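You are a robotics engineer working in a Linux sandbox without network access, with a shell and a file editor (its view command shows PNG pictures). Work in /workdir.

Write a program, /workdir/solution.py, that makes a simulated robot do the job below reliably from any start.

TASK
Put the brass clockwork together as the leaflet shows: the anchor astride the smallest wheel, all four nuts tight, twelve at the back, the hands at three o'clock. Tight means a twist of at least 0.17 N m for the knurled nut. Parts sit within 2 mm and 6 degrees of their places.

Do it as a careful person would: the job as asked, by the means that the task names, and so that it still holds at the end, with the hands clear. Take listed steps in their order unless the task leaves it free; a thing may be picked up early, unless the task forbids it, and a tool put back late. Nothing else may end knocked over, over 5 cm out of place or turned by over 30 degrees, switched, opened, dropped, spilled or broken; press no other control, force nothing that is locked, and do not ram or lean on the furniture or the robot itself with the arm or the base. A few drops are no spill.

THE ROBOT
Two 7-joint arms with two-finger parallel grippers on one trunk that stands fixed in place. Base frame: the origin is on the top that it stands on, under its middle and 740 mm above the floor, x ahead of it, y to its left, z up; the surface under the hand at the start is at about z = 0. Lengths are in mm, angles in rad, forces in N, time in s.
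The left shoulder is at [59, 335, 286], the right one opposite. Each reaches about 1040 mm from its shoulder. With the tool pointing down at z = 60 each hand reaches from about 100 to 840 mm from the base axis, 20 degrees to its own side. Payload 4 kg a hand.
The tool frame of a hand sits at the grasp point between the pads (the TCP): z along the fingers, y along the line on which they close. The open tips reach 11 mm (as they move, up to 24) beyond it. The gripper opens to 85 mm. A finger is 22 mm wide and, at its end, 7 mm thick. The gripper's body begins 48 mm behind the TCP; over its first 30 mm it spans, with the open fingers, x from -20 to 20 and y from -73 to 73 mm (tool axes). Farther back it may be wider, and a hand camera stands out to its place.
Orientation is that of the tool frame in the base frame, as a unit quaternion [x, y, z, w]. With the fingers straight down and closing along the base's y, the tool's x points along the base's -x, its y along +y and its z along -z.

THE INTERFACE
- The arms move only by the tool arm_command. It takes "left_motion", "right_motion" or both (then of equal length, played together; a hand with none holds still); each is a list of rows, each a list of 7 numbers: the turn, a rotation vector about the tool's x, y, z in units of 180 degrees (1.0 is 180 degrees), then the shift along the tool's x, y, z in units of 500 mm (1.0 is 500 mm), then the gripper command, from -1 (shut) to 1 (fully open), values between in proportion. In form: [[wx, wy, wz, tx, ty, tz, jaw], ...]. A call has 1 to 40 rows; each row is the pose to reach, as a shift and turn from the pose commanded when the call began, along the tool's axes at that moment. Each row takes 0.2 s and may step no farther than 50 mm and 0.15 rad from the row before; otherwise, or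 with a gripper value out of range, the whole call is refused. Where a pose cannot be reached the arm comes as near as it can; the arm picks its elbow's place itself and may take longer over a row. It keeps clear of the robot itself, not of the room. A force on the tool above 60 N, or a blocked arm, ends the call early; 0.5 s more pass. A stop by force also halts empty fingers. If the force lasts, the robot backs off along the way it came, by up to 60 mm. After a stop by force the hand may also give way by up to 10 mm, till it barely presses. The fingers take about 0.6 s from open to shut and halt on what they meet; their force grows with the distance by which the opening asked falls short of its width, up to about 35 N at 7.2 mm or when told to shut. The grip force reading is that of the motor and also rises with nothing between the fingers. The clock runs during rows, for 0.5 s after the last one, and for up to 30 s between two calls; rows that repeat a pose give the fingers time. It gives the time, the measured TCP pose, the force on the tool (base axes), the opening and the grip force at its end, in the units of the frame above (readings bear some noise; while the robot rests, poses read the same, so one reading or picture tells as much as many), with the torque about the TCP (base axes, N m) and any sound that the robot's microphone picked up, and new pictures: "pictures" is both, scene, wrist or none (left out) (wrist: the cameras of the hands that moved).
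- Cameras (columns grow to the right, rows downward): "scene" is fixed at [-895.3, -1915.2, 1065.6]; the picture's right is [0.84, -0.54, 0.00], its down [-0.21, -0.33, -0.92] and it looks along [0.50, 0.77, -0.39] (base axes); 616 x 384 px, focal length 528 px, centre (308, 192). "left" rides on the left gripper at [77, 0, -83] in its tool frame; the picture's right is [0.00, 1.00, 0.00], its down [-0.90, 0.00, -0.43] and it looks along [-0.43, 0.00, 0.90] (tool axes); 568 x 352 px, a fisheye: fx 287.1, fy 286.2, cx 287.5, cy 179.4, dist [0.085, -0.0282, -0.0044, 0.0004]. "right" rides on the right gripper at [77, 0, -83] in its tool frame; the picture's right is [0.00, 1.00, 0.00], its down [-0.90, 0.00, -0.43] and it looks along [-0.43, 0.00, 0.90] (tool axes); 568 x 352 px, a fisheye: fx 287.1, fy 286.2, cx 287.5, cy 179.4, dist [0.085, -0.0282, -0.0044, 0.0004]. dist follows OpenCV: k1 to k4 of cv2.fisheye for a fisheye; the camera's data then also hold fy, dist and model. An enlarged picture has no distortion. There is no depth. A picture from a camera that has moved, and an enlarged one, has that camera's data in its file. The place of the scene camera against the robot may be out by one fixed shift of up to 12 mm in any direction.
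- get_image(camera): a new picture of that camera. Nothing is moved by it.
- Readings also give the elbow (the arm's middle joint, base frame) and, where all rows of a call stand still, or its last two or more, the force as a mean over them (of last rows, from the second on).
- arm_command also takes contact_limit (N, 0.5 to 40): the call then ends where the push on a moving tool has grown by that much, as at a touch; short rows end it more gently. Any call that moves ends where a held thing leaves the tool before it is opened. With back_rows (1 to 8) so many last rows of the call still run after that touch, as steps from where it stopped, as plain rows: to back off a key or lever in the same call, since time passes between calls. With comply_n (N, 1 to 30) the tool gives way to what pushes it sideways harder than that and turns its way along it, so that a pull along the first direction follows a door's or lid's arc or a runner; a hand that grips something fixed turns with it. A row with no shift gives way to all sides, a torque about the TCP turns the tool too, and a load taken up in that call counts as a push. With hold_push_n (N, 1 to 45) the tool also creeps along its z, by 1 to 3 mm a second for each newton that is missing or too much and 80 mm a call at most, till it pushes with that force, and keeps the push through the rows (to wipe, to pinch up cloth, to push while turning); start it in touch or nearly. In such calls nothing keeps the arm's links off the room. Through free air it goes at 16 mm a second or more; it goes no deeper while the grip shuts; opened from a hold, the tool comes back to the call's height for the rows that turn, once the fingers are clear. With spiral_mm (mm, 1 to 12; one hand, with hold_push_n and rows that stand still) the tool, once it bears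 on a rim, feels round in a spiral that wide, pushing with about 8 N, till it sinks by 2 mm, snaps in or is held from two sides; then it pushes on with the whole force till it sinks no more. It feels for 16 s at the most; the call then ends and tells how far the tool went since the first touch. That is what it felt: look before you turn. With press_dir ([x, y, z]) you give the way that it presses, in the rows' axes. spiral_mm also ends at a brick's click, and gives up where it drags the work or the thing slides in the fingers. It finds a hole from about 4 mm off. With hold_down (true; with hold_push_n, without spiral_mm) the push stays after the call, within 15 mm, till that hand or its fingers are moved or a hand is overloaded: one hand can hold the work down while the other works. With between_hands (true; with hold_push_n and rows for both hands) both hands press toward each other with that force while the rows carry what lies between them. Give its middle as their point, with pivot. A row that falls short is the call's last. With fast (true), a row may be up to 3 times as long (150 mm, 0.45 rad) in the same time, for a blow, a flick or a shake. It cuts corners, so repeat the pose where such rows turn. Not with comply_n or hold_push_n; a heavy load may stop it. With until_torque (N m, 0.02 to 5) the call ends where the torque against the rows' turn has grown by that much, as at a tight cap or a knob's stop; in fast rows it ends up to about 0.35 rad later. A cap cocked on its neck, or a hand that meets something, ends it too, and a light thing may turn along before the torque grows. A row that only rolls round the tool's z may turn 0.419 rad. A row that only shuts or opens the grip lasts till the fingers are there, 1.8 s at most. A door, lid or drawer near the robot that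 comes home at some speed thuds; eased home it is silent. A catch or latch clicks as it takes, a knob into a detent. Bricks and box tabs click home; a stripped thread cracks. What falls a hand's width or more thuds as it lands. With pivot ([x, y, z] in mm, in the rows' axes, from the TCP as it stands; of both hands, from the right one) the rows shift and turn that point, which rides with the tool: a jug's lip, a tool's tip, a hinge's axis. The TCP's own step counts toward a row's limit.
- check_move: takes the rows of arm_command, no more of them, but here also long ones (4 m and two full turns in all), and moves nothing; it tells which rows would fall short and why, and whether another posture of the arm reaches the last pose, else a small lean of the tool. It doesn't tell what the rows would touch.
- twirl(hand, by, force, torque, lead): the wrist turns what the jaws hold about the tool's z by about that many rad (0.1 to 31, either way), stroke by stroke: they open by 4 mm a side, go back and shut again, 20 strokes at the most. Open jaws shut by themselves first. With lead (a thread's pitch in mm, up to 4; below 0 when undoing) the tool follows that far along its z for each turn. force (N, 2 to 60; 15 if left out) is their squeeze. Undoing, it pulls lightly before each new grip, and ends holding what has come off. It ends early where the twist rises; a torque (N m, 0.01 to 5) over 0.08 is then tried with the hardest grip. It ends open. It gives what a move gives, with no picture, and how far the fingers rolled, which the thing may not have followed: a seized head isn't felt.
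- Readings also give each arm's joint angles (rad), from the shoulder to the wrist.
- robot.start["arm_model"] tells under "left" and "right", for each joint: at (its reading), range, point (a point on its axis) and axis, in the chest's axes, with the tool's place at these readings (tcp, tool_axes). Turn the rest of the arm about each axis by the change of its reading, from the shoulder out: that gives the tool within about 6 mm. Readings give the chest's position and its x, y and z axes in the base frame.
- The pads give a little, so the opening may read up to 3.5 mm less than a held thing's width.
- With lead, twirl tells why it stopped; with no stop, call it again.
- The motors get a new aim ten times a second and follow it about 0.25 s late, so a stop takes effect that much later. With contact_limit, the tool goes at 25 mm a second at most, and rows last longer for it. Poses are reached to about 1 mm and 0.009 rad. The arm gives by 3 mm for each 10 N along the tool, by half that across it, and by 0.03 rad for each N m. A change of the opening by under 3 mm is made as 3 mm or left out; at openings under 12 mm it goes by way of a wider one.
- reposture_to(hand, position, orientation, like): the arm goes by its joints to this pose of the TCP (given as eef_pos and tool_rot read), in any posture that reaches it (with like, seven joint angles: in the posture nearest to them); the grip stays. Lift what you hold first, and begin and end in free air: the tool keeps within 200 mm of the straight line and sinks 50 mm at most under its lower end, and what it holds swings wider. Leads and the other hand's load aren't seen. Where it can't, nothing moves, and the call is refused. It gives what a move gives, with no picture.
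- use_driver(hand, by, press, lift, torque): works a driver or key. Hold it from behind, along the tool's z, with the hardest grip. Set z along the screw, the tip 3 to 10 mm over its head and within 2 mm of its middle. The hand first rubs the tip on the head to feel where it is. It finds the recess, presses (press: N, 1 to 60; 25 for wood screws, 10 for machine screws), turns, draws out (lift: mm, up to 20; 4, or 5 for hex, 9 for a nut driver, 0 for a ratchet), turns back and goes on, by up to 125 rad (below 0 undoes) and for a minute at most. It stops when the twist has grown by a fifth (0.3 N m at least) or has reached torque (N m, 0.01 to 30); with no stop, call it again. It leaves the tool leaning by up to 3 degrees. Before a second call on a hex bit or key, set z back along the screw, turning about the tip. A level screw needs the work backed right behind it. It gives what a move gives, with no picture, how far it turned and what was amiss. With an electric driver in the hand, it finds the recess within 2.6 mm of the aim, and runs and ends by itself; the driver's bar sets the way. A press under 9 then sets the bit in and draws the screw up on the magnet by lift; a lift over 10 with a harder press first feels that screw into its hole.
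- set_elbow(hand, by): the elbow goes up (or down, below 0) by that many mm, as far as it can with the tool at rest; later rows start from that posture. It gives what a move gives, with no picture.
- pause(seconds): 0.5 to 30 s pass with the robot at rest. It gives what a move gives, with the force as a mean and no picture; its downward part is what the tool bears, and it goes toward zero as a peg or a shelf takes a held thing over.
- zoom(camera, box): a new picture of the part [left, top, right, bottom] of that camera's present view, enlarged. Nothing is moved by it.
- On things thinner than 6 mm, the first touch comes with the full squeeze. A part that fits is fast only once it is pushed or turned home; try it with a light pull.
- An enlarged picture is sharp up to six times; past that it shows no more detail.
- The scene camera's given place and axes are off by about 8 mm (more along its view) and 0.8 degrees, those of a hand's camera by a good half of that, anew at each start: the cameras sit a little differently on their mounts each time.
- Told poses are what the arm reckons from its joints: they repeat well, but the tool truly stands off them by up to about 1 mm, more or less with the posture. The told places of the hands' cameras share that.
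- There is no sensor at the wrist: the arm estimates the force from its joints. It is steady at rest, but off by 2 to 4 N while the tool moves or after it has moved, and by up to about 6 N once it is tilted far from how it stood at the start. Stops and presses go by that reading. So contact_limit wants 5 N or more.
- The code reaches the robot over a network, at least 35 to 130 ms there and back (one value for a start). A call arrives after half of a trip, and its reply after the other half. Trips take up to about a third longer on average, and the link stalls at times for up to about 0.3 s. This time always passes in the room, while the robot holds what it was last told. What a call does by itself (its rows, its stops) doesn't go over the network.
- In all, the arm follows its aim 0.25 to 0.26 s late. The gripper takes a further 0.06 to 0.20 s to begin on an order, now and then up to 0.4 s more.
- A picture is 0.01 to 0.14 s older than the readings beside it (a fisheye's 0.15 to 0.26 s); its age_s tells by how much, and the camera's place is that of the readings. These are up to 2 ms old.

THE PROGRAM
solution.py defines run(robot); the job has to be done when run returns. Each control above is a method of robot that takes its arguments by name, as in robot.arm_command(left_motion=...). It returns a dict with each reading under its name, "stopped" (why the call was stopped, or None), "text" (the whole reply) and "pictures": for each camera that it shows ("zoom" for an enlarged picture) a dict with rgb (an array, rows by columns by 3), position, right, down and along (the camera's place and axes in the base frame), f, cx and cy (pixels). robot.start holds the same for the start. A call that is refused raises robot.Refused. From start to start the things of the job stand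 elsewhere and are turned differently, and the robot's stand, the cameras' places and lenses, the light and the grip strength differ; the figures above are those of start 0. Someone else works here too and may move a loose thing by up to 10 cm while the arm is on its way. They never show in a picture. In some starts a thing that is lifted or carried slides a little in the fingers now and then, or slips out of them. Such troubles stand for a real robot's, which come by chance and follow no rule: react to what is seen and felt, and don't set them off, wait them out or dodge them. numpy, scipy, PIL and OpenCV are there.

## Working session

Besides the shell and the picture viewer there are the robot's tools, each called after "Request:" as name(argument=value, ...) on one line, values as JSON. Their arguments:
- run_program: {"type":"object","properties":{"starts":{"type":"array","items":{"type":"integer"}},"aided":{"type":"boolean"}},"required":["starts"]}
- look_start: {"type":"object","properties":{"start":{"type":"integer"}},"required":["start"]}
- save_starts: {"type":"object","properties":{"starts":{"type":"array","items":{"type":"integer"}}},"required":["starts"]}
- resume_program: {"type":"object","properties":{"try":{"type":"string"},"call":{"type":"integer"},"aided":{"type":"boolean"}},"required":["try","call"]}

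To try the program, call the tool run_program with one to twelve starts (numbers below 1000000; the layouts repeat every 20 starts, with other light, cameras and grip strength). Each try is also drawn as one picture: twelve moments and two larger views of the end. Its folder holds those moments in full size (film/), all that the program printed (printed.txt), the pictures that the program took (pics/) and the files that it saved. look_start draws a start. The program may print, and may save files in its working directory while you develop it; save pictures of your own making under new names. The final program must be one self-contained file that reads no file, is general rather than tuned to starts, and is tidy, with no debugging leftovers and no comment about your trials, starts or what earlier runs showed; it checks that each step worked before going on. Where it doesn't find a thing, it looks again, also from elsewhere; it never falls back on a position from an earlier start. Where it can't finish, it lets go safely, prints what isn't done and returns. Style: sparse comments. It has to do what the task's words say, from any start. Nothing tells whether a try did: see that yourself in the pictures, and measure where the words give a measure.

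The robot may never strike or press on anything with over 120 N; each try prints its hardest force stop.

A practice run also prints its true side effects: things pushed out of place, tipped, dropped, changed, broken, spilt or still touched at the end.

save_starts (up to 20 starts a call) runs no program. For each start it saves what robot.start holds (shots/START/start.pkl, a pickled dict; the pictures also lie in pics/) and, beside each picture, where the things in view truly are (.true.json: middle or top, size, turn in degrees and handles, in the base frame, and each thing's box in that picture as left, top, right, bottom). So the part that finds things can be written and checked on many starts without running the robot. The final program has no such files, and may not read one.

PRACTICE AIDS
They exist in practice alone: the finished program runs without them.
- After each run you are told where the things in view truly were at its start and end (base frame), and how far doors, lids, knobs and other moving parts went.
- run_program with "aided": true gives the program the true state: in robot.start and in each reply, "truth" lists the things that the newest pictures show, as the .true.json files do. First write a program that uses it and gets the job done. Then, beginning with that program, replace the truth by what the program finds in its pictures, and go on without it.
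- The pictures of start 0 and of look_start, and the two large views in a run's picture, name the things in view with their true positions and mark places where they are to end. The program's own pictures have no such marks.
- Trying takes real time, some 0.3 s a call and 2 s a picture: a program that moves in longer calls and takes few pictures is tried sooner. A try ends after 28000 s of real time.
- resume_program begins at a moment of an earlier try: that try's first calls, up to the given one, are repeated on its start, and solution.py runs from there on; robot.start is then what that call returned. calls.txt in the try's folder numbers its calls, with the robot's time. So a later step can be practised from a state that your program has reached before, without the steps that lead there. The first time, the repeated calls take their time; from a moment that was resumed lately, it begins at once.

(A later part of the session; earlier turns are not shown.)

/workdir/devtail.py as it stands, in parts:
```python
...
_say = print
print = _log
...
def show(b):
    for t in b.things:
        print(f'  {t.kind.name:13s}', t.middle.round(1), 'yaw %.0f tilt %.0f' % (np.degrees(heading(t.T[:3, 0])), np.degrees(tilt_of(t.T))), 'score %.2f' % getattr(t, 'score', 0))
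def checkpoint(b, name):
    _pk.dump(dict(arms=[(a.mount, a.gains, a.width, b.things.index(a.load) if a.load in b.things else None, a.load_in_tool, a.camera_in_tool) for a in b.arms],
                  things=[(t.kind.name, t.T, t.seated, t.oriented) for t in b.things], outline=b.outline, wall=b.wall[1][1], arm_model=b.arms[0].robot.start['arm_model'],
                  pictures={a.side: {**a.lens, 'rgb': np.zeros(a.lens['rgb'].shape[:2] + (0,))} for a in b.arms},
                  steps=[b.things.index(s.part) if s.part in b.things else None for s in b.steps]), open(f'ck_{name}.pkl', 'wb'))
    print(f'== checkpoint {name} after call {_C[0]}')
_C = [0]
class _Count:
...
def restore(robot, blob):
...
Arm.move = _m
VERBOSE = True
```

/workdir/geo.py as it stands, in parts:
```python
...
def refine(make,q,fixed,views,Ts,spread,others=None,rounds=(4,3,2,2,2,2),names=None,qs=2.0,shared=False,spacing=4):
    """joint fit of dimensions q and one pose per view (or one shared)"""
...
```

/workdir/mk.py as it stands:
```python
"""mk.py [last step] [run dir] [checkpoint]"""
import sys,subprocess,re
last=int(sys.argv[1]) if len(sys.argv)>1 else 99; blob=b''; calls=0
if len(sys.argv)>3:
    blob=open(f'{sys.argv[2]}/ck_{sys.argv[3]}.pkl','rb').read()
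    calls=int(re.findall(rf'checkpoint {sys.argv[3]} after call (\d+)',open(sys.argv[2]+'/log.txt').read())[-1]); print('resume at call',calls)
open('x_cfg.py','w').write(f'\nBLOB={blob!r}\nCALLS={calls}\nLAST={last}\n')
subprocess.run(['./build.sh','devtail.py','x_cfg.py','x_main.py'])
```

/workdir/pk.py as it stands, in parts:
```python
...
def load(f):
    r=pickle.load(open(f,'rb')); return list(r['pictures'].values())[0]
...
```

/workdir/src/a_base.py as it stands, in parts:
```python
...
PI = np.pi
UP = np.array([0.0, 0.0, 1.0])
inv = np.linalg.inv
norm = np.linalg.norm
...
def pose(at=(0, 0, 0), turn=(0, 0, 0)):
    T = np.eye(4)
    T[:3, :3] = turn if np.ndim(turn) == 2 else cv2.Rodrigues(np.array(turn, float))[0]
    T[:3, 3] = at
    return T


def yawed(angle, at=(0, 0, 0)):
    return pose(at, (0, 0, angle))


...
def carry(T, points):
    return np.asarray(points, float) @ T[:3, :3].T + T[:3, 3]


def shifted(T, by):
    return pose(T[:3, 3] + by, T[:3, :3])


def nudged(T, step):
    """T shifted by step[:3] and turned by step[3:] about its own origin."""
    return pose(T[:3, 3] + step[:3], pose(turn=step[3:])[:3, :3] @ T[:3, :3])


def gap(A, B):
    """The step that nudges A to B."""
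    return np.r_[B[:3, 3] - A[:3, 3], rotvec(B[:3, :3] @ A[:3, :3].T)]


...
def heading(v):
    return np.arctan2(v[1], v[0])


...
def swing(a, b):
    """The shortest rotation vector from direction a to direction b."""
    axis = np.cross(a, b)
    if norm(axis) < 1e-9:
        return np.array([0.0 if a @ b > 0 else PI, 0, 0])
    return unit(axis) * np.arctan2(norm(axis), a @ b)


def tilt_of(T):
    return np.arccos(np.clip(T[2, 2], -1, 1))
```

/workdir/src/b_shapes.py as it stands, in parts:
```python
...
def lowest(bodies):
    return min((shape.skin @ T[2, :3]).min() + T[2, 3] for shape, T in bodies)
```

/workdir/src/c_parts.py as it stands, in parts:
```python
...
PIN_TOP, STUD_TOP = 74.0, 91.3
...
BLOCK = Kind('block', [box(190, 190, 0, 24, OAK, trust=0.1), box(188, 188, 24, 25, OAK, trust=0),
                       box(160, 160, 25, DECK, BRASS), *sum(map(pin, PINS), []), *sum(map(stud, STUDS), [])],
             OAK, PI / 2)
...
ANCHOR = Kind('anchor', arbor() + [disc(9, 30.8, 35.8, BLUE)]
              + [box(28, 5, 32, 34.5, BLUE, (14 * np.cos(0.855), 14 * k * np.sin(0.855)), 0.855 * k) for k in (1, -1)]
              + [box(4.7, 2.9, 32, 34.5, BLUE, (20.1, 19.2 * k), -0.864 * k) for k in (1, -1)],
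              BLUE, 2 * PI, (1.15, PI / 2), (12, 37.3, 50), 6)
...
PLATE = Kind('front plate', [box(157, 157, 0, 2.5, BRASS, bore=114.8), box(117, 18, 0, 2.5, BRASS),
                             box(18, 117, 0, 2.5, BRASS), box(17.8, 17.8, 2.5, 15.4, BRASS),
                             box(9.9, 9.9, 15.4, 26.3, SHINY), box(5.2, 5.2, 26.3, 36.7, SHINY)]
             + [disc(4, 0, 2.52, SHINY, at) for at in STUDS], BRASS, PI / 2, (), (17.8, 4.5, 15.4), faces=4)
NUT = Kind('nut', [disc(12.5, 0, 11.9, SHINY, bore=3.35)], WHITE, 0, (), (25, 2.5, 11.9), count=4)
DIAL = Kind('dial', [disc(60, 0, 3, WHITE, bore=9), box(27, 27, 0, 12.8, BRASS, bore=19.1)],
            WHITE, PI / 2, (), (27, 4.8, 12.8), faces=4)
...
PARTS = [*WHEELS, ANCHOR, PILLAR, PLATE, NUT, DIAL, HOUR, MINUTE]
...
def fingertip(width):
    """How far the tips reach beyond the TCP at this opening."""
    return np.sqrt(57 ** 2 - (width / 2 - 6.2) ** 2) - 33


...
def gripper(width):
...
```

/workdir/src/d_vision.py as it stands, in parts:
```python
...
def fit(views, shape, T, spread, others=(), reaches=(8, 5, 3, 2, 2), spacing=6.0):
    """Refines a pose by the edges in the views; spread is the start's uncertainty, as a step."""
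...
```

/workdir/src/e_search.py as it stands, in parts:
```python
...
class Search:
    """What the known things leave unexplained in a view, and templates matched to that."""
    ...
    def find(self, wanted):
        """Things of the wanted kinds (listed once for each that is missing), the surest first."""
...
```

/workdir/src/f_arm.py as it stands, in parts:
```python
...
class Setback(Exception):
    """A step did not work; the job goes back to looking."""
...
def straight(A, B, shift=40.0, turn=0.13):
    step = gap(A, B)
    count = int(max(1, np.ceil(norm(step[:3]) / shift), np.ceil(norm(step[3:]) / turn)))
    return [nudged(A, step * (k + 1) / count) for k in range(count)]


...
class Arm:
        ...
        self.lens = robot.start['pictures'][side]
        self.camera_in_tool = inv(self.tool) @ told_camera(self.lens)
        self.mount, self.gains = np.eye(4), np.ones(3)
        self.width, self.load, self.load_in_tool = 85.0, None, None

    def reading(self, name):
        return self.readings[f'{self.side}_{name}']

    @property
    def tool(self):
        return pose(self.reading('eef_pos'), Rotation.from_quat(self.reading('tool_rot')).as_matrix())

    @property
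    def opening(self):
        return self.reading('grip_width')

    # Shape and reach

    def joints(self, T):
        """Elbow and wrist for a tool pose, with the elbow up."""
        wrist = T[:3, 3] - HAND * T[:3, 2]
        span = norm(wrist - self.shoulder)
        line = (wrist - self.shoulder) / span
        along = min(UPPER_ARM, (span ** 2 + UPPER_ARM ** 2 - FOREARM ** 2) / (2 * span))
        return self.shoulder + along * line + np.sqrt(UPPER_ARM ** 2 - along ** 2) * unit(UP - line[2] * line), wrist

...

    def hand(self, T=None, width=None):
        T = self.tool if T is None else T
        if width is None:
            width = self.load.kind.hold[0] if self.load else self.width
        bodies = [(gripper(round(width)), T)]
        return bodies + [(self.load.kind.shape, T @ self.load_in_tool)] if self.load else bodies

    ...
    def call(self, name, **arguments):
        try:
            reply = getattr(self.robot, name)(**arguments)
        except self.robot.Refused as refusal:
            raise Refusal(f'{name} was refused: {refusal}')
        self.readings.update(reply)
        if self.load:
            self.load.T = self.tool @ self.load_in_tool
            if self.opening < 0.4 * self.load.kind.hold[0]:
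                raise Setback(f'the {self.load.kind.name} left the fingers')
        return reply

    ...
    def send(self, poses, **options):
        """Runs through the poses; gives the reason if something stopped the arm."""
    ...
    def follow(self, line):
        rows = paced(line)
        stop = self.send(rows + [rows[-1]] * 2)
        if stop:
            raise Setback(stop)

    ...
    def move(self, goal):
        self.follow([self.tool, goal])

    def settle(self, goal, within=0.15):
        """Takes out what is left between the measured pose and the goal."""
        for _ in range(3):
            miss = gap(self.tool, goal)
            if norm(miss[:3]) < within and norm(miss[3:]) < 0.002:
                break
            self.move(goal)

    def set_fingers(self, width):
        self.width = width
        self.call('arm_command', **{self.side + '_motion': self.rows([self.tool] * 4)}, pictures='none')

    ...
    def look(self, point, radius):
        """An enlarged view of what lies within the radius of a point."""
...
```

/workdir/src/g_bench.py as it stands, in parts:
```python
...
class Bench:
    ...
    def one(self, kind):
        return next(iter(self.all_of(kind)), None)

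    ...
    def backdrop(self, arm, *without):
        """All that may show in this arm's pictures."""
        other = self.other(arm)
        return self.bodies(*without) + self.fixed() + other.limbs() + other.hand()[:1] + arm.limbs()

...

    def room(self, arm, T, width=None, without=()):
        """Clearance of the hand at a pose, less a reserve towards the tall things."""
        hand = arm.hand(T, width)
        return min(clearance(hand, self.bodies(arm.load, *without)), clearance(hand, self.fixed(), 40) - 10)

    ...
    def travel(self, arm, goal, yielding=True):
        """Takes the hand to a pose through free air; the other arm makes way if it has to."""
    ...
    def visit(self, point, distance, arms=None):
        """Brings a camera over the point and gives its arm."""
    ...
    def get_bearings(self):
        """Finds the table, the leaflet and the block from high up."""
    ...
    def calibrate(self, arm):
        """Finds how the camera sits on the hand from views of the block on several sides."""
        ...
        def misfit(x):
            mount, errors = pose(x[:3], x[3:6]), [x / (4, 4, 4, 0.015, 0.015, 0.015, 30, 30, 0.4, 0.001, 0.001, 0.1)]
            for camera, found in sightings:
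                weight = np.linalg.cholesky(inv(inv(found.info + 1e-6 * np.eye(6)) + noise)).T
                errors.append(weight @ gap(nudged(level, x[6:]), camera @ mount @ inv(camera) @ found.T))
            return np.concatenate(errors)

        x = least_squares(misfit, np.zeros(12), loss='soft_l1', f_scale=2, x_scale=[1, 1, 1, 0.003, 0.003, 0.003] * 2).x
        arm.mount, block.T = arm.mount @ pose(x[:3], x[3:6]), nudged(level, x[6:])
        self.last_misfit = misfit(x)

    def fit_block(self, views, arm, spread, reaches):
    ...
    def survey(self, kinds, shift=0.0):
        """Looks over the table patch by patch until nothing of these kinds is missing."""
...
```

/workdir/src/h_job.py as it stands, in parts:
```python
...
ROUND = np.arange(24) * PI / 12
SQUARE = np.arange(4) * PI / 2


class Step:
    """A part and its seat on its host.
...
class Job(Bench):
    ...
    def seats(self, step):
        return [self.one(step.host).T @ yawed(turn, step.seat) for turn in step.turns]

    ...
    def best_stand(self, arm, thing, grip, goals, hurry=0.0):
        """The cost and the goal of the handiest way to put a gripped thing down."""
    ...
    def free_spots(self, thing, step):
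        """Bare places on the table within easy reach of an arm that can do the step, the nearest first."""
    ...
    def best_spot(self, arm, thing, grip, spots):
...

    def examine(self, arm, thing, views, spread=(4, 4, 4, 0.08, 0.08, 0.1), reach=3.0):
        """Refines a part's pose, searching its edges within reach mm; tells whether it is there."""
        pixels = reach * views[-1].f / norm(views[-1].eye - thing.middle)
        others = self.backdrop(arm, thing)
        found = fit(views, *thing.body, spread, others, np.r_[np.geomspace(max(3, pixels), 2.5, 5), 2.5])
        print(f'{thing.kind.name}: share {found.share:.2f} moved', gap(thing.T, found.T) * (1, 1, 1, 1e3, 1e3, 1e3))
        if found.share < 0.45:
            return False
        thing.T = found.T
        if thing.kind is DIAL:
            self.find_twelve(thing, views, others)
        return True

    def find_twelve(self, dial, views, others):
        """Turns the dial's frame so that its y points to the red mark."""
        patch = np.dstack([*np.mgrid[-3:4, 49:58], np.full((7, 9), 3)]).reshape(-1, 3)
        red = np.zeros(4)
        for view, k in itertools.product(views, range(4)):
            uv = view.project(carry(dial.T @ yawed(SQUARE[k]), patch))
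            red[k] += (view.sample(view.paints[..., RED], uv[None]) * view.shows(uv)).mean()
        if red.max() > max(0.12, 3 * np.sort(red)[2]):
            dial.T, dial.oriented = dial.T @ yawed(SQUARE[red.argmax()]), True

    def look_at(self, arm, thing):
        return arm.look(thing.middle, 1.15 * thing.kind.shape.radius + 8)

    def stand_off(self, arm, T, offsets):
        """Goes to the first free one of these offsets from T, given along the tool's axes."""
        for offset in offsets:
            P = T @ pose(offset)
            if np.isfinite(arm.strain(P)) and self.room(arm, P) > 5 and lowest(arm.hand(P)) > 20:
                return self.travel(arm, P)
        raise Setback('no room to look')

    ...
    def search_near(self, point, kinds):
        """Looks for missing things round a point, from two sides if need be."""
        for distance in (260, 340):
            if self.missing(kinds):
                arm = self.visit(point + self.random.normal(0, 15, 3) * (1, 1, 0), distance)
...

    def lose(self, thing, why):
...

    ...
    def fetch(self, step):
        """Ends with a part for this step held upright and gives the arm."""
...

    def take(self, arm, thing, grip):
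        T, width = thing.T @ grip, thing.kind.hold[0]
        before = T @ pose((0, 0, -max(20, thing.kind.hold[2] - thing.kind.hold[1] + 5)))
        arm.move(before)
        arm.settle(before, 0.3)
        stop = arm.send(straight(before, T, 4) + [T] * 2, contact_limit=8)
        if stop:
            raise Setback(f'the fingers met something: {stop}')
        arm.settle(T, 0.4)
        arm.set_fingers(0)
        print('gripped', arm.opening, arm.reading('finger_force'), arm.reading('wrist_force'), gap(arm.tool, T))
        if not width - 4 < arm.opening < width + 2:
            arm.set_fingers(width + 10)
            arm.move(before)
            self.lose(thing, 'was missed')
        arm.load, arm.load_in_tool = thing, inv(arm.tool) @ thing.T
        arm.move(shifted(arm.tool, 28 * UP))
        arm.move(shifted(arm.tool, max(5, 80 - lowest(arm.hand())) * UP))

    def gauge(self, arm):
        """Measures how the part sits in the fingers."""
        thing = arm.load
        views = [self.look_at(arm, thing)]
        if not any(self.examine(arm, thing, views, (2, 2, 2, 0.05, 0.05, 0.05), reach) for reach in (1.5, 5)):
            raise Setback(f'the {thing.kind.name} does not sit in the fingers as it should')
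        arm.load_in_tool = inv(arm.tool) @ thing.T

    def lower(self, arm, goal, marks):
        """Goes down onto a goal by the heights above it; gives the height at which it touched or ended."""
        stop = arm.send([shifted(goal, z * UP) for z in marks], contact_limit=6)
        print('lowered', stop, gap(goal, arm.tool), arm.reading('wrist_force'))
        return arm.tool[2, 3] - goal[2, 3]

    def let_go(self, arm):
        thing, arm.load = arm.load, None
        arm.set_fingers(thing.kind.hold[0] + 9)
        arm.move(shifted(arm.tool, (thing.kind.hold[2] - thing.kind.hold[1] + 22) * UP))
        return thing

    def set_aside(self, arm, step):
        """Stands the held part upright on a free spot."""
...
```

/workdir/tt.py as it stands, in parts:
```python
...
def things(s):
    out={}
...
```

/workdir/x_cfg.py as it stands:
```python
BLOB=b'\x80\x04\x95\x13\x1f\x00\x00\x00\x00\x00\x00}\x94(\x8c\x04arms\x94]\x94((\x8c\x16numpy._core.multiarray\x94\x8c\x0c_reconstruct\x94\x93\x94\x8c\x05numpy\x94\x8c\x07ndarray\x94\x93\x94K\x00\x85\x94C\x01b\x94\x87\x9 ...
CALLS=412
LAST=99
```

```bash
cd /workdir && python - <<'E'
s=open('src/h_job.py').read()

# ---- examine
a=s.index("    def examine("); b=s.index("    def find_twelve(")
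s=s[:a]+'''    def refine(self, arm, thing, views, T, spread, reach):
        """A fit of the part from the pose T, searching its edges within reach mm."""
        pixels = reach * views[-1].f / norm(views[-1].eye - thing.middle)
        return fit(views, thing.kind.shape, T, spread, self.backdrop(arm, thing),
                   np.r_[np.geomspace(max(3, pixels), 2.5, 5 if pixels > 6 else 3), 2.5])

    def examine(self, arm, thing, views, reach=3.0):
        """Refines the pose of a resting part; tells whether it is there."""
        found = self.refine(arm, thing, views, thing.T, (4, 4, 4, 0.08, 0.08, 0.1), reach)
        if tilt_of(found.T) < 0.15:
            level = self.refine(arm, thing, views, upright(found.T), (4, 4, 2, 1e-4, 1e-4, 0.1), 1)
            found = level if level.share > found.share - 0.05 else found
        print(f'{thing.kind.name}: share {found.share:.2f} tilt {tilt_of(found.T):.3f} moved', gap(thing.T, found.T) * (1, 1, 1, 1e3, 1e3, 1e3))  # dev
        if found.share < 0.45:
            return False
        thing.T = found.T
        if thing.kind is DIAL:
            self.find_twelve(thing, views, self.backdrop(arm, thing))
        return True

'''+s[b:]

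# ---- take onwards
a=s.index("    def take(")
s=s[:a]+'''    def take(self, arm, thing, grip):
        T, width = thing.T @ grip, thing.kind.hold[0]
        before = T @ pose((0, 0, -max(20, thing.kind.hold[2] - thing.kind.hold[1] + 5)))
        arm.move(before)
        if arm.send(straight(before, T, 4) + [T] * 2, contact_limit=8) and norm(gap(arm.tool, T)[:3]) > 2.5:
            arm.move(before)
            self.lose(thing, 'is not where the fingers went')
        arm.settle(T, 0.9)
        arm.set_fingers(0)
        print('gripped', arm.opening, arm.reading('finger_force'), arm.reading('wrist_force'), gap(arm.tool, T))  # dev
        if not width - 4.5 < arm.opening < width + 2:
            arm.set_fingers(width + 12)
            arm.move(before)
            self.lose(thing, 'was missed')
        arm.load, arm.load_in_tool = thing, pose((gap(arm.tool, T)[:3] @ T[:3, :3]) * (1, 0, 1)) @ inv(grip)
        arm.follow([arm.tool, shifted(arm.tool, max(30, 65 - lowest(arm.hand())) * UP)])

    def gauge(self, arm):
        """Measures how the part sits in the fingers, also after it has slid or swung there."""
        thing = arm.load
        views, start = [self.look_at(arm, thing)], thing.T
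        best = self.refine(arm, thing, views, start, (1, 1, 0.3, 5e-4, 5e-4, 0.03), 1.5)
        plain = best.share
        for slide, pitch in itertools.product((0, 3, 7), (0, 0.1, -0.1, 0.25, -0.25)):
            about = pose((0, 0, fingertip(arm.opening) - 6))
            T = arm.tool @ about @ pose((0, 0, slide), (0, pitch, 0)) @ inv(about) @ arm.load_in_tool
            found = self.refine(arm, thing, views, T, (2, 2, 2, 0.05, 0.05, 0.05), 3)
            if found.share > max(best.share, plain + 0.05):
                best = found
            if best.share > 0.62:
                break
        print(f'{thing.kind.name} in hand: share {plain:.2f} {best.share:.2f} moved', gap(arm.load_in_tool, inv(arm.tool) @ best.T) * (1, 1, 1, 1e3, 1e3, 1e3))  # dev
        if best.share < 0.35:
            raise Setback(f'the {thing.kind.name} does not sit in the fingers as it should')
        thing.T, arm.load_in_tool = best.T, inv(arm.tool) @ best.T

    def lower(self, arm, goal, marks):
        """Goes down onto a goal by the heights above it; gives the height at which it touched or ended."""
        stop = arm.send([shifted(goal, z * UP) for z in marks], contact_limit=6)
        print('lowered', bool(stop), gap(goal, arm.tool), arm.reading('wrist_force'))  # dev
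        return arm.tool[2, 3] - goal[2, 3]

    def feel(self, arm, goal):
        """Feels round for the hole from where the part bears; gives the height that is left."""
        arm.send([arm.tool] * 3, hold_push_n=8, spiral_mm=3, press_dir=(-arm.tool[2, :3]).tolist())
        print('felt', gap(goal, arm.tool), arm.reading('wrist_force'), [l for l in arm.readings['text'].split('\\n') if not l.startswith(('left', 'right', 'chest', 'time'))])  # dev
        return arm.tool[2, 3] - goal[2, 3]

    def let_go(self, arm, thing):
        arm.load = None
        arm.set_fingers(thing.kind.hold[0] + 9)
        rise = thing.kind.hold[2] - thing.kind.hold[1] + 22
        away = -arm.tool[:3, 2] if thing.kind.shape.high[2] > 40 else UP
        arm.follow([arm.tool, shifted(arm.tool, 15 * away), shifted(arm.tool, 15 * away + (rise - 15) * UP)])

    def set_aside(self, arm, step, blind=False):
        """Stands the held part upright on a free spot."""
        thing = arm.load
        goal = self.best_spot(arm, thing, inv(arm.load_in_tool), self.free_spots(thing, step))[1]
        if goal is None:
            raise Setback(f'no spot for the {thing.kind.name}')
        self.travel(arm, shifted(goal @ inv(arm.load_in_tool), 55 * UP))
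        if not blind:
            self.gauge(arm)
        T = goal @ inv(arm.load_in_tool)
        arm.move(shifted(T, (25 if blind else 8) * UP))
        self.lower(arm, T, np.r_[np.arange(24 if blind else 7, 4, -2), np.arange(4, -4, -0.8)])
        self.let_go(arm, thing)

    def shift_work(self, shift):
        """Notes that the block, with all that is seated on it, stands elsewhere than thought."""
        for thing in self.things:
            if thing.seated or thing.kind is BLOCK:
                thing.T = shift @ thing.T

    def track_block(self):
        """Finds the block anew after it has been moved."""
        block = self.one(BLOCK)
        work = [block] + [thing for thing in self.things if thing.seated]
        for distance in (380, 430, 330):
            spot = block.middle + self.random.normal(0, 20, 3) * (1, 1, 0)
            arm = self.visit(spot, distance, sorted(self.arms, key=lambda arm: arm.load is not None))
            search = Search(arm.look(spot, 245), self.backdrop(arm, *work), lambda point: 0, self.on_table)
            for found in search.find([BLOCK]):
                return self.shift_work(squared(found.T, block.T) @ inv(block.T))
        raise Setback('the block is not in sight')

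    def sight_seat(self, arm, step):
        """Measures the host and then the guide itself; gives the shift of the guide on the host."""
        host = self.one(step.host)
        others = self.backdrop(arm, host)
        top = carry(host.T, step.seat + step.clear * UP)
        view = arm.look(top, 150 if step.kind is PLATE else 60)
        found = fit([view], *host.body, (3, 3, 0.1, 1e-4, 1e-4, 0.02), others, (14, 8, 5, 3, 2, 2))
        print(f'{host.kind.name}: share {found.share:.2f} moved', gap(host.T, found.T) * (1, 1, 1, 1e3, 1e3, 1e3))  # dev
        if found.share < 0.45:
            self.track_block()
            raise Setback('the block was not where it had been')
        self.shift_work(found.T @ inv(host.T))
        if step.kind is PLATE:
            return np.eye(4)
        found = fit([arm.look(top - 10 * UP, 25)], step.guide, host.T, (0.4, 0.4, 0.2, 1e-4, 1e-4, 0.002),
                    self.backdrop(arm), (5, 3, 2))
        print(f'guide: share {found.share:.2f} moved', gap(host.T, found.T) * (1, 1, 1, 1e3, 1e3, 1e3))  # dev
        return found.T @ inv(host.T) if found.share > 0.5 else np.eye(4)

    def insert(self, arm, step):
        """Brings the held part down onto its seat, or a nut onto its thread."""
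        thing = arm.load
        seat = self.best_stand(arm, thing, inv(arm.load_in_tool), self.seats(step), 0.15)[1]
        if seat is None:
            self.set_aside(arm, step)
            raise Setback(f'the {thing.kind.name} needs another grip')
        on_host = inv(self.one(step.host).T) @ seat
        back = 0 if thing.kind is PLATE else norm(thing.kind.shape.skin[:, :2], axis=1).max() + 12
        rise = max(step.clear, STUD_TOP + 4 - seat[2, 3]) + 10
        self.stand_off(arm, seat @ inv(arm.load_in_tool),
                       [(-back, 0, -rise), (0, back, -rise), (0, -back, -rise), (0, 0, -rise - 30)])
        self.gauge(arm)
        seat = self.sight_seat(arm, step) @ self.one(step.host).T @ on_host
        T = seat @ yawed(0.03 * self.shake * self.random.normal() * (thing.kind is ANCHOR)) @ inv(arm.load_in_tool)
        T = shifted(T, AIM_ERROR)  # dev
        arm.follow([arm.tool, shifted(T, rise * UP), shifted(T, (step.clear + 3) * UP)])
        arm.settle(shifted(T, (step.clear + 3) * UP), 0.5)
        marks = np.r_[np.arange(step.clear + 2, step.entry + 2, -4), np.arange(step.entry + 2, step.entry - 4, -1),
                      np.arange(step.entry - 4, 3, -4), np.arange(3, -3, -0.8)]
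        home = 8.0 if thing.kind is NUT else 2.2
        height = self.lower(arm, T, marks)
        if height > home:
            height = self.feel(arm, T)
        if not -3.5 < height < home:
            arm.move(shifted(arm.tool, (rise - height) * UP))
            raise Setback(f'the {thing.kind.name} does not go home')

    def confirm(self, arm, thing, step):
        """Looks whether a part that was let go sits on its seat."""
        seat = min(self.seats(step), key=lambda seat: norm(gap(seat, thing.T)[3:]))
        if not self.examine(arm, thing, [self.look_at(arm, thing)]):
            self.lose(thing, 'did not stay on its seat')
        miss = gap(seat, thing.T)
        print('confirm', miss)  # dev
        if norm(miss[:2]) > 3 or abs(miss[2]) > 2.6 or tilt_of(thing.T) > 0.08 or (len(step.turns) < 5 and abs(miss[5]) > 0.08):
            raise Setback(f'the {thing.kind.name} sits amiss')
        thing.T = pose(np.r_[thing.T[:2, 3], seat[2, 3]], upright(thing.T)[:3, :3])
        if thing.kind is PLATE:
            thing.T = squared(thing.T, self.one(BLOCK).T)
        thing.seated, step.part = True, thing

    def tighten(self, arm, step, nut):
        """Runs a nut that sits on its thread down and twists it tight."""
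        seat, arm.load, rolled = self.seats(step)[0], None, 0.0
        left = np.clip(nut.T[2, 3] - seat[2, 3], 0, 7)
        start = arm.tool
        while rolled < 2 * PI * (left / PITCH + 2):
            reply = arm.call('twirl', hand=arm.side, by=16, force=15, torque=TIGHT, lead=PITCH)
            print('twirl', reply['fingers rolled'], reply['stopped'], gap(start, arm.tool), arm.reading('joint angles'))  # dev
            rolled += max(1, reply['fingers rolled'])
            sunk = min(left, rolled / 2 / PI * PITCH)
            if reply['stopped'] and sunk > left - 1.5:
                break
            arm.width = arm.opening
            arm.move(pose(start[:3, 3] - sunk * UP, arm.tool[:3, :3]))
        nut.T = seat

    def assemble(self, step):
        arm = next((arm for arm in self.arms if arm.load), None) or self.fetch(step)
        thing = arm.load
        self.insert(arm, step)
        if step.kind is NUT and not NO_TWIRL:
            self.tighten(arm, step, thing)
        self.let_go(arm, thing)
        if step.kind is NUT and NO_TWIRL:  # dev
            thing.seated, step.part = True, thing  # dev
            return  # dev
        self.confirm(arm, thing, step)

    # Keeping on

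    def recover(self, step, attempt):
        """Gets back to a state from which the step can be begun again."""
        for arm in self.arms:
            thing = arm.load
            if thing and arm.empty:
                arm.load = None
                self.things.remove(thing)
                arm.move(shifted(arm.tool, max(5, 130 - lowest(arm.hand())) * UP))
                self.search_near(thing.middle * (1, 1, 0), [thing.kind])
            elif thing and attempt % 3 == 2:
                self.set_aside(arm, step, blind=True)

    def persist(self, action, step=None):
        """Tries an action until it works, with more variety from try to try."""
        for attempt in range(10):
            self.shake = min(attempt, 4) / 2
            try:
                if attempt:
                    self.recover(step, attempt)
                return action(step) if step else action()
            except Setback as setback:
                print(f'Setback: {setback}')
        raise Setback('too many setbacks')

    def prepare(self):
        if self.one(BLOCK):
            self.track_block()
        else:
            self.get_bearings()
        for arm in self.arms:
            self.calibrate(arm)
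        self.survey(PARTS)
'''
s=s.replace("SQUARE = np.arange(4) * PI / 2\n","SQUARE = np.arange(4) * PI / 2\nPITCH, TIGHT = 1.0, 0.36\nAIM_ERROR, NO_TWIRL = np.zeros(3), False  # dev\n")
open('src/h_job.py','w').write(s)

s=open('src/a_base.py').read()
s+='''

def upright(T):
    return nudged(T, np.r_[0, 0, 0, swing(T[:3, 2], UP)])


def squared(T, like):
    """T turned about its z by the quarter turns that bring it nearest to another pose."""
    return T @ yawed(-PI / 2 * round(heading((inv(like) @ T)[:3, 0]) / (PI / 2)))
'''
open('src/a_base.py','w').write(s)

s=open('src/f_arm.py').read()
s=s.replace("            if self.opening < 0.4 * self.load.kind.hold[0]:\n","            if self.empty:\n")
s=s.replace('''    # Shape and reach
''','''    @property
    def empty(self):
        return self.opening < 0.4 * self.load.kind.hold[0]

    # Shape and reach
''')
s=s.replace('''        if width is None:
            width = self.load.kind.hold[0] if self.load else self.width
        bodies = [(gripper(round(width)), T)]''','''        bodies = [(gripper(round(self.opening)), T)]''').replace("def hand(self, T=None, width=None):","def hand(self, T=None):")
s=s.replace("def settle(self, goal, within=0.15):","def settle(self, goal, within):").replace("norm(miss[3:]) < 0.002","norm(miss[3:]) < 0.012")
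open('src/f_arm.py','w').write(s)
s=open('src/g_bench.py').read()
s=s.replace("def room(self, arm, T, width=None, without=()):","def room(self, arm, T):").replace("hand = arm.hand(T, width)","hand = arm.hand(T)").replace("self.bodies(arm.load, *without)","self.bodies(arm.load)")
s=s.replace("        self.last_misfit = misfit(x)\n","        print(arm.side, gap(np.eye(4), arm.mount) * [1, 1, 1, 1e3, 1e3, 1e3], np.abs(misfit(x)).max())  # dev\n")
open('src/g_bench.py','w').write(s)
E
cat > x_main.py <<'E'

def run(robot):
    robot = _Count(robot)
    try:
        if BLOB:
            b = restore(robot, BLOB); _C[0] = CALLS
        else:
            b = Job(robot)
            b.persist(b.prepare)
            show(b)
        for n, step in enumerate(b.steps[:LAST]):
            if step.part is None and n not in SKIP:
                checkpoint(b, n)
                b.persist(b.assemble, step)
        checkpoint(b, LAST)
        _say('ALL DONE')
    except Exception:
        print(_tb.format_exc()); _say(_tb.format_exc()[-100:])
E
python - <<'E'
s=open('/workdir/mk.py').read()
s=s.replace("import sys,subprocess,re","import sys,subprocess,re,os").replace("LAST={last}\\n')","LAST={last}\\nSKIP=()\\n'+os.environ.get('X','')+'\\n')")
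open('/workdir/mk.py','w').write(s)
E
sed -i 's/^VERBOSE = True/VERBOSE = False/' devtail.py
cat > lg <<'E'
#!/bin/bash
# lg run [from-checkpoint]: short log
d=$(ls -d /workdir/runs/$1*|head -1); sed -n "/${2:+checkpoint $2 }${2:-.}/,\$p" $d/log.txt | grep -v -E ' move |\[v[0-9]' | cut -c1-${W:-170}
E
chmod +x lg; sed -i 's|${2:+checkpoint $2 }${2:-.}|${2:-.}|' lg
X="SKIP=(11,12,13); AIM_ERROR=np.array([1.4,-1.0,0])" python mk.py 99 runs/016_start23 11
```

```text
resume at call 412
```

Request:
resume_program(try="016_start23", call=412)

```text
start 23: the program ran to its end; ended at 955 s after 76 calls; force stops 0; side effects: none; picture: runs/019_start23/film.png
truly, at the start (base frame, mm): movement block middle [320.0, 0.0, 46.0], turned -90.0 degrees; great wheel middle [347.0, 183.0, 33.0], turned -85.0 degrees; centre wheel middle [512.0, 250.0, 25.0], turned 129.0 degrees; third wheel middle [159.0, 66.0, 25.0], turned 35.0 degrees; escape wheel middle [247.0, 242.0, 33.0], turned -85.0 degrees; anchor middle [187.0, 417.0, 25.0], turned 113.0 degrees; pillar middle [221.0, -157.0, 26.0], turned -142.0 degrees; pillar middle [166.0, -50.0, 26.0], turned 8.0 degrees; pillar middle [459.0, -80.0, 26.0], turned 168.0 degrees; pillar middle [285.0, -284.0, 26.0], turned 44.0 degrees; front plate middle [477.0, -214.0, 27.0], turned -98.0 degrees; clock face middle [503.0, 11.0, 7.0], turned -88.0 degrees; hour hand middle [442.0, 155.0, 5.0], turned 102.0 degrees; minute hand middle [490.0, 222.0, 5.0], turned -77.0 degrees; knurled nut middle [349.0, -129.0, 6.0], turned 99.0 degrees; knurled nut middle [287.0, -160.0, 6.0], turned 139.0 degrees
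truly, at the end (base frame, mm): movement block middle [320.0, 0.0, 46.0], turned -90.0 degrees; great wheel middle [285.0, 28.0, 53.0], turned -105.0 degrees; centre wheel middle [320.0, 0.0, 53.0], turned 75.0 degrees; third wheel middle [340.0, -33.0, 53.0], turned 30.0 degrees; escape wheel middle [364.0, -9.0, 53.0], turned -120.0 degrees; anchor middle [368.0, 19.0, 53.0], turned -100.0 degrees; pillar middle [254.0, 66.0, 54.0], turned -112.0 degrees; pillar middle [386.0, 67.0, 54.0], turned -8.0 degrees; pillar middle [386.0, -66.0, 54.0], turned 118.0 degrees; pillar middle [255.0, -66.0, 54.0], turned 39.0 degrees; front plate middle [320.0, 0.0, 98.0], turned -90.0 degrees; clock face middle [320.0, 0.0, 89.0], turned -90.0 degrees; hour hand middle [320.0, -14.0, 100.0], turned -180.0 degrees; minute hand middle [344.0, 0.0, 109.0], turned -90.0 degrees; knurled nut middle [386.0, -66.0, 88.0], turned 53.0 degrees; knurled nut middle [287.0, -160.0, 6.0], turned 139.0 degrees
ALL DONE
```

```bash
cd /workdir && W=330 ./lg 019
```

```text
 832.7     1 == checkpoint 14 after call 412
 836.5     5 dial: share 0.76 tilt 0.000 moved [-1.52 -1.68  0.12  0.23  0.    0.89]
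 842.7     9 dial: share 0.63 tilt 0.000 moved [ 0.21  0.41 -0.75 -0.    0.   -1.35]
 850.6    14 gripped 26.8 30.3 [0.0, -0.1, 0.2] [-0.21  0.01 -0.22 -0.    0.    0.  ]
 858.6    23 dial in hand: share 0.81 0.81 moved [ 0.57  0.28 -0.58 -0.03 -0.04 -4.6 ]
 858.6    24 front plate: share 0.92 moved [ 0.81  0.14 -0.02  0.    0.   -0.4 ]
 858.6    25 guide: share 0.61 moved [ 0.   -0.03  0.03 -0.   -0.    0.13]
 866.7    33 lowered True [ 0.46 -0.39 13.37  0.   -0.01  0.  ] [-0.7, -0.2, 2.3]
 871.6    48    !! right stopped in row 3 (right hand): it sank and bears again, or is held from two sides; the commanded pose is now the measured one | from [  0.9  419.76 123.2   -0.9   -0.01  -0.  ] to [  0.9  419.76 123.2   -0.9   -0.01  -0.  ] got [  0.9  419.02 110.1   -0.91   0.     0.  ] joints [0.899, 0.515, -0.003, 1.8
 871.6    48 felt [-2.24  0.81  0.27  0.    0.    0.  ] [1.4, -0.8, 1.6] ['the right tool went since the first touch: [-2.7, 1.1, -13.2]', 'stopped in row 3 (right hand): it sank and bears again, or is held from two sides; the commanded pose is now the measured one']
 874.5    51 dial: share 0.97 tilt 0.000 moved [ 0.22  0.07 -0.    0.02 -0.04 -3.32]
 874.5    51 confirm [-0.64 -0.09  0.29  0.    0.   -0.  ]
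 874.5    51 == checkpoint 15 after call 438
 879.8    56 hour hand: share 0.67 tilt 0.000 moved [ 1.64  0.25  0.91 -0.05 -0.05 -5.96]
 889.9    63 hour hand: share 0.56 tilt 0.000 moved [-0.5  -0.19  0.61  0.    0.   -3.76]
 895.5    66 gripped 17.9 29.5 [-0.5, -3.8, 1.5] [ 0.78  0.28 -0.26 -0.   -0.   -0.  ]
 905.1    79 hour hand in hand: share 0.64 0.74 moved [  0.15  -0.01   1.09   3.68 -10.05   1.88]
 905.1    80 front plate: share 0.79 moved [ 0.86  1.54  0.13 -0.    0.01  5.28]
 905.1    81 guide: share 0.42 moved [-0.02 -0.02 -0.01 -0.   -0.   -0.03]
 911.2    90 lowered True [ 0.08  0.5  11.86 -0.   -0.   -0.01] [-0.5, -3.0, 3.0]
 916.3   109    !! left stopped in row 3 (left hand): it sank and bears again, or is held from two sides; the commanded pose is now the measured one | from [ -0.9  421.72 134.8    0.9    0.01  -0.01] to [ -0.9  421.72 134.8    0.9    0.01  -0.01] got [ -0.9  419.29 123.5    0.91   0.01  -0.03] joints [0.93, 0.476, 0.031, 1.899, 
 916.3   109 felt [-2.82  1.3   0.56 -0.01 -0.01 -0.  ] [-0.7, -1.1, 2.3] ['the left tool went since the first touch: [-3.0, 1.0, -11.1]', 'stopped in row 3 (left hand): it sank and bears again, or is held from two sides; the commanded pose is now the measured one']
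 919.3   114 hour hand: share 0.67 tilt 0.000 moved [ 0.23  0.31  0.02 10.23 14.03  9.72]
 919.3   114 confirm [-0.83  0.38  0.59  0.    0.    0.01]
 919.3   114 == checkpoint 16 after call 463
 923.1   117 minute hand: share 0.70 tilt 0.000 moved [ 0.97 -0.01  0.34 -0.03 -0.02 -1.84]
 925.3   119 minute hand: share 0.75 tilt 0.000 moved [ 0.05 -0.01  0.97 -0.    0.   -0.97]
 932.0   124 gripped 14.0 29.6 [0.5, -2.2, 2.7] [-0.48  0.15  0.2  -0.   -0.    0.  ]
 938.0   130 minute hand in hand: share 0.61 0.70 moved [-0.74 -0.14  0.74 -9.28 -3.78 -1.16]
 938.0   132 front plate: share 0.80 moved [ 0.01  0.04  0.13 -0.    0.01  0.21]
 938.0   132 guide: share 0.59 moved [-0.06  0.02  0.05 -0.   -0.    0.1 ]
 946.6   142 lowered True [ 0.65  0.   10.82  0.   -0.   -0.  ] [0.1, -2.2, 2.9]
 952.0   160    !! left stopped in row 3 (left hand): it sank and bears again, or is held from two sides; the commanded pose is now the measured one | from [ -0.9  423.61 144.1    0.9    0.01   0.  ] to [ -0.9  423.61 144.1    0.9    0.01   0.  ] got [ -0.9  420.6  134.     0.9    0.01  -0.  ] joints [0.897, 0.475, -0.01, 1.859,
 952.0   160 felt [-2.55  1.3   0.72 -0.   -0.   -0.  ] [-0.4, -4.0, 2.7] ['the left tool went since the first touch: [-3.3, 1.4, -10.1]', 'stopped in row 3 (left hand): it sank and bears again, or is held from two sides; the commanded pose is now the measured one']
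 954.9   164 minute hand: share 0.74 tilt 0.000 moved [ 0.09 -0.01 -0.94  5.28  4.24  1.16]
 954.9   164 confirm [-1.03  0.23 -0.17  0.    0.   -0.  ]
 954.9   164 == checkpoint 99 after call 488
```

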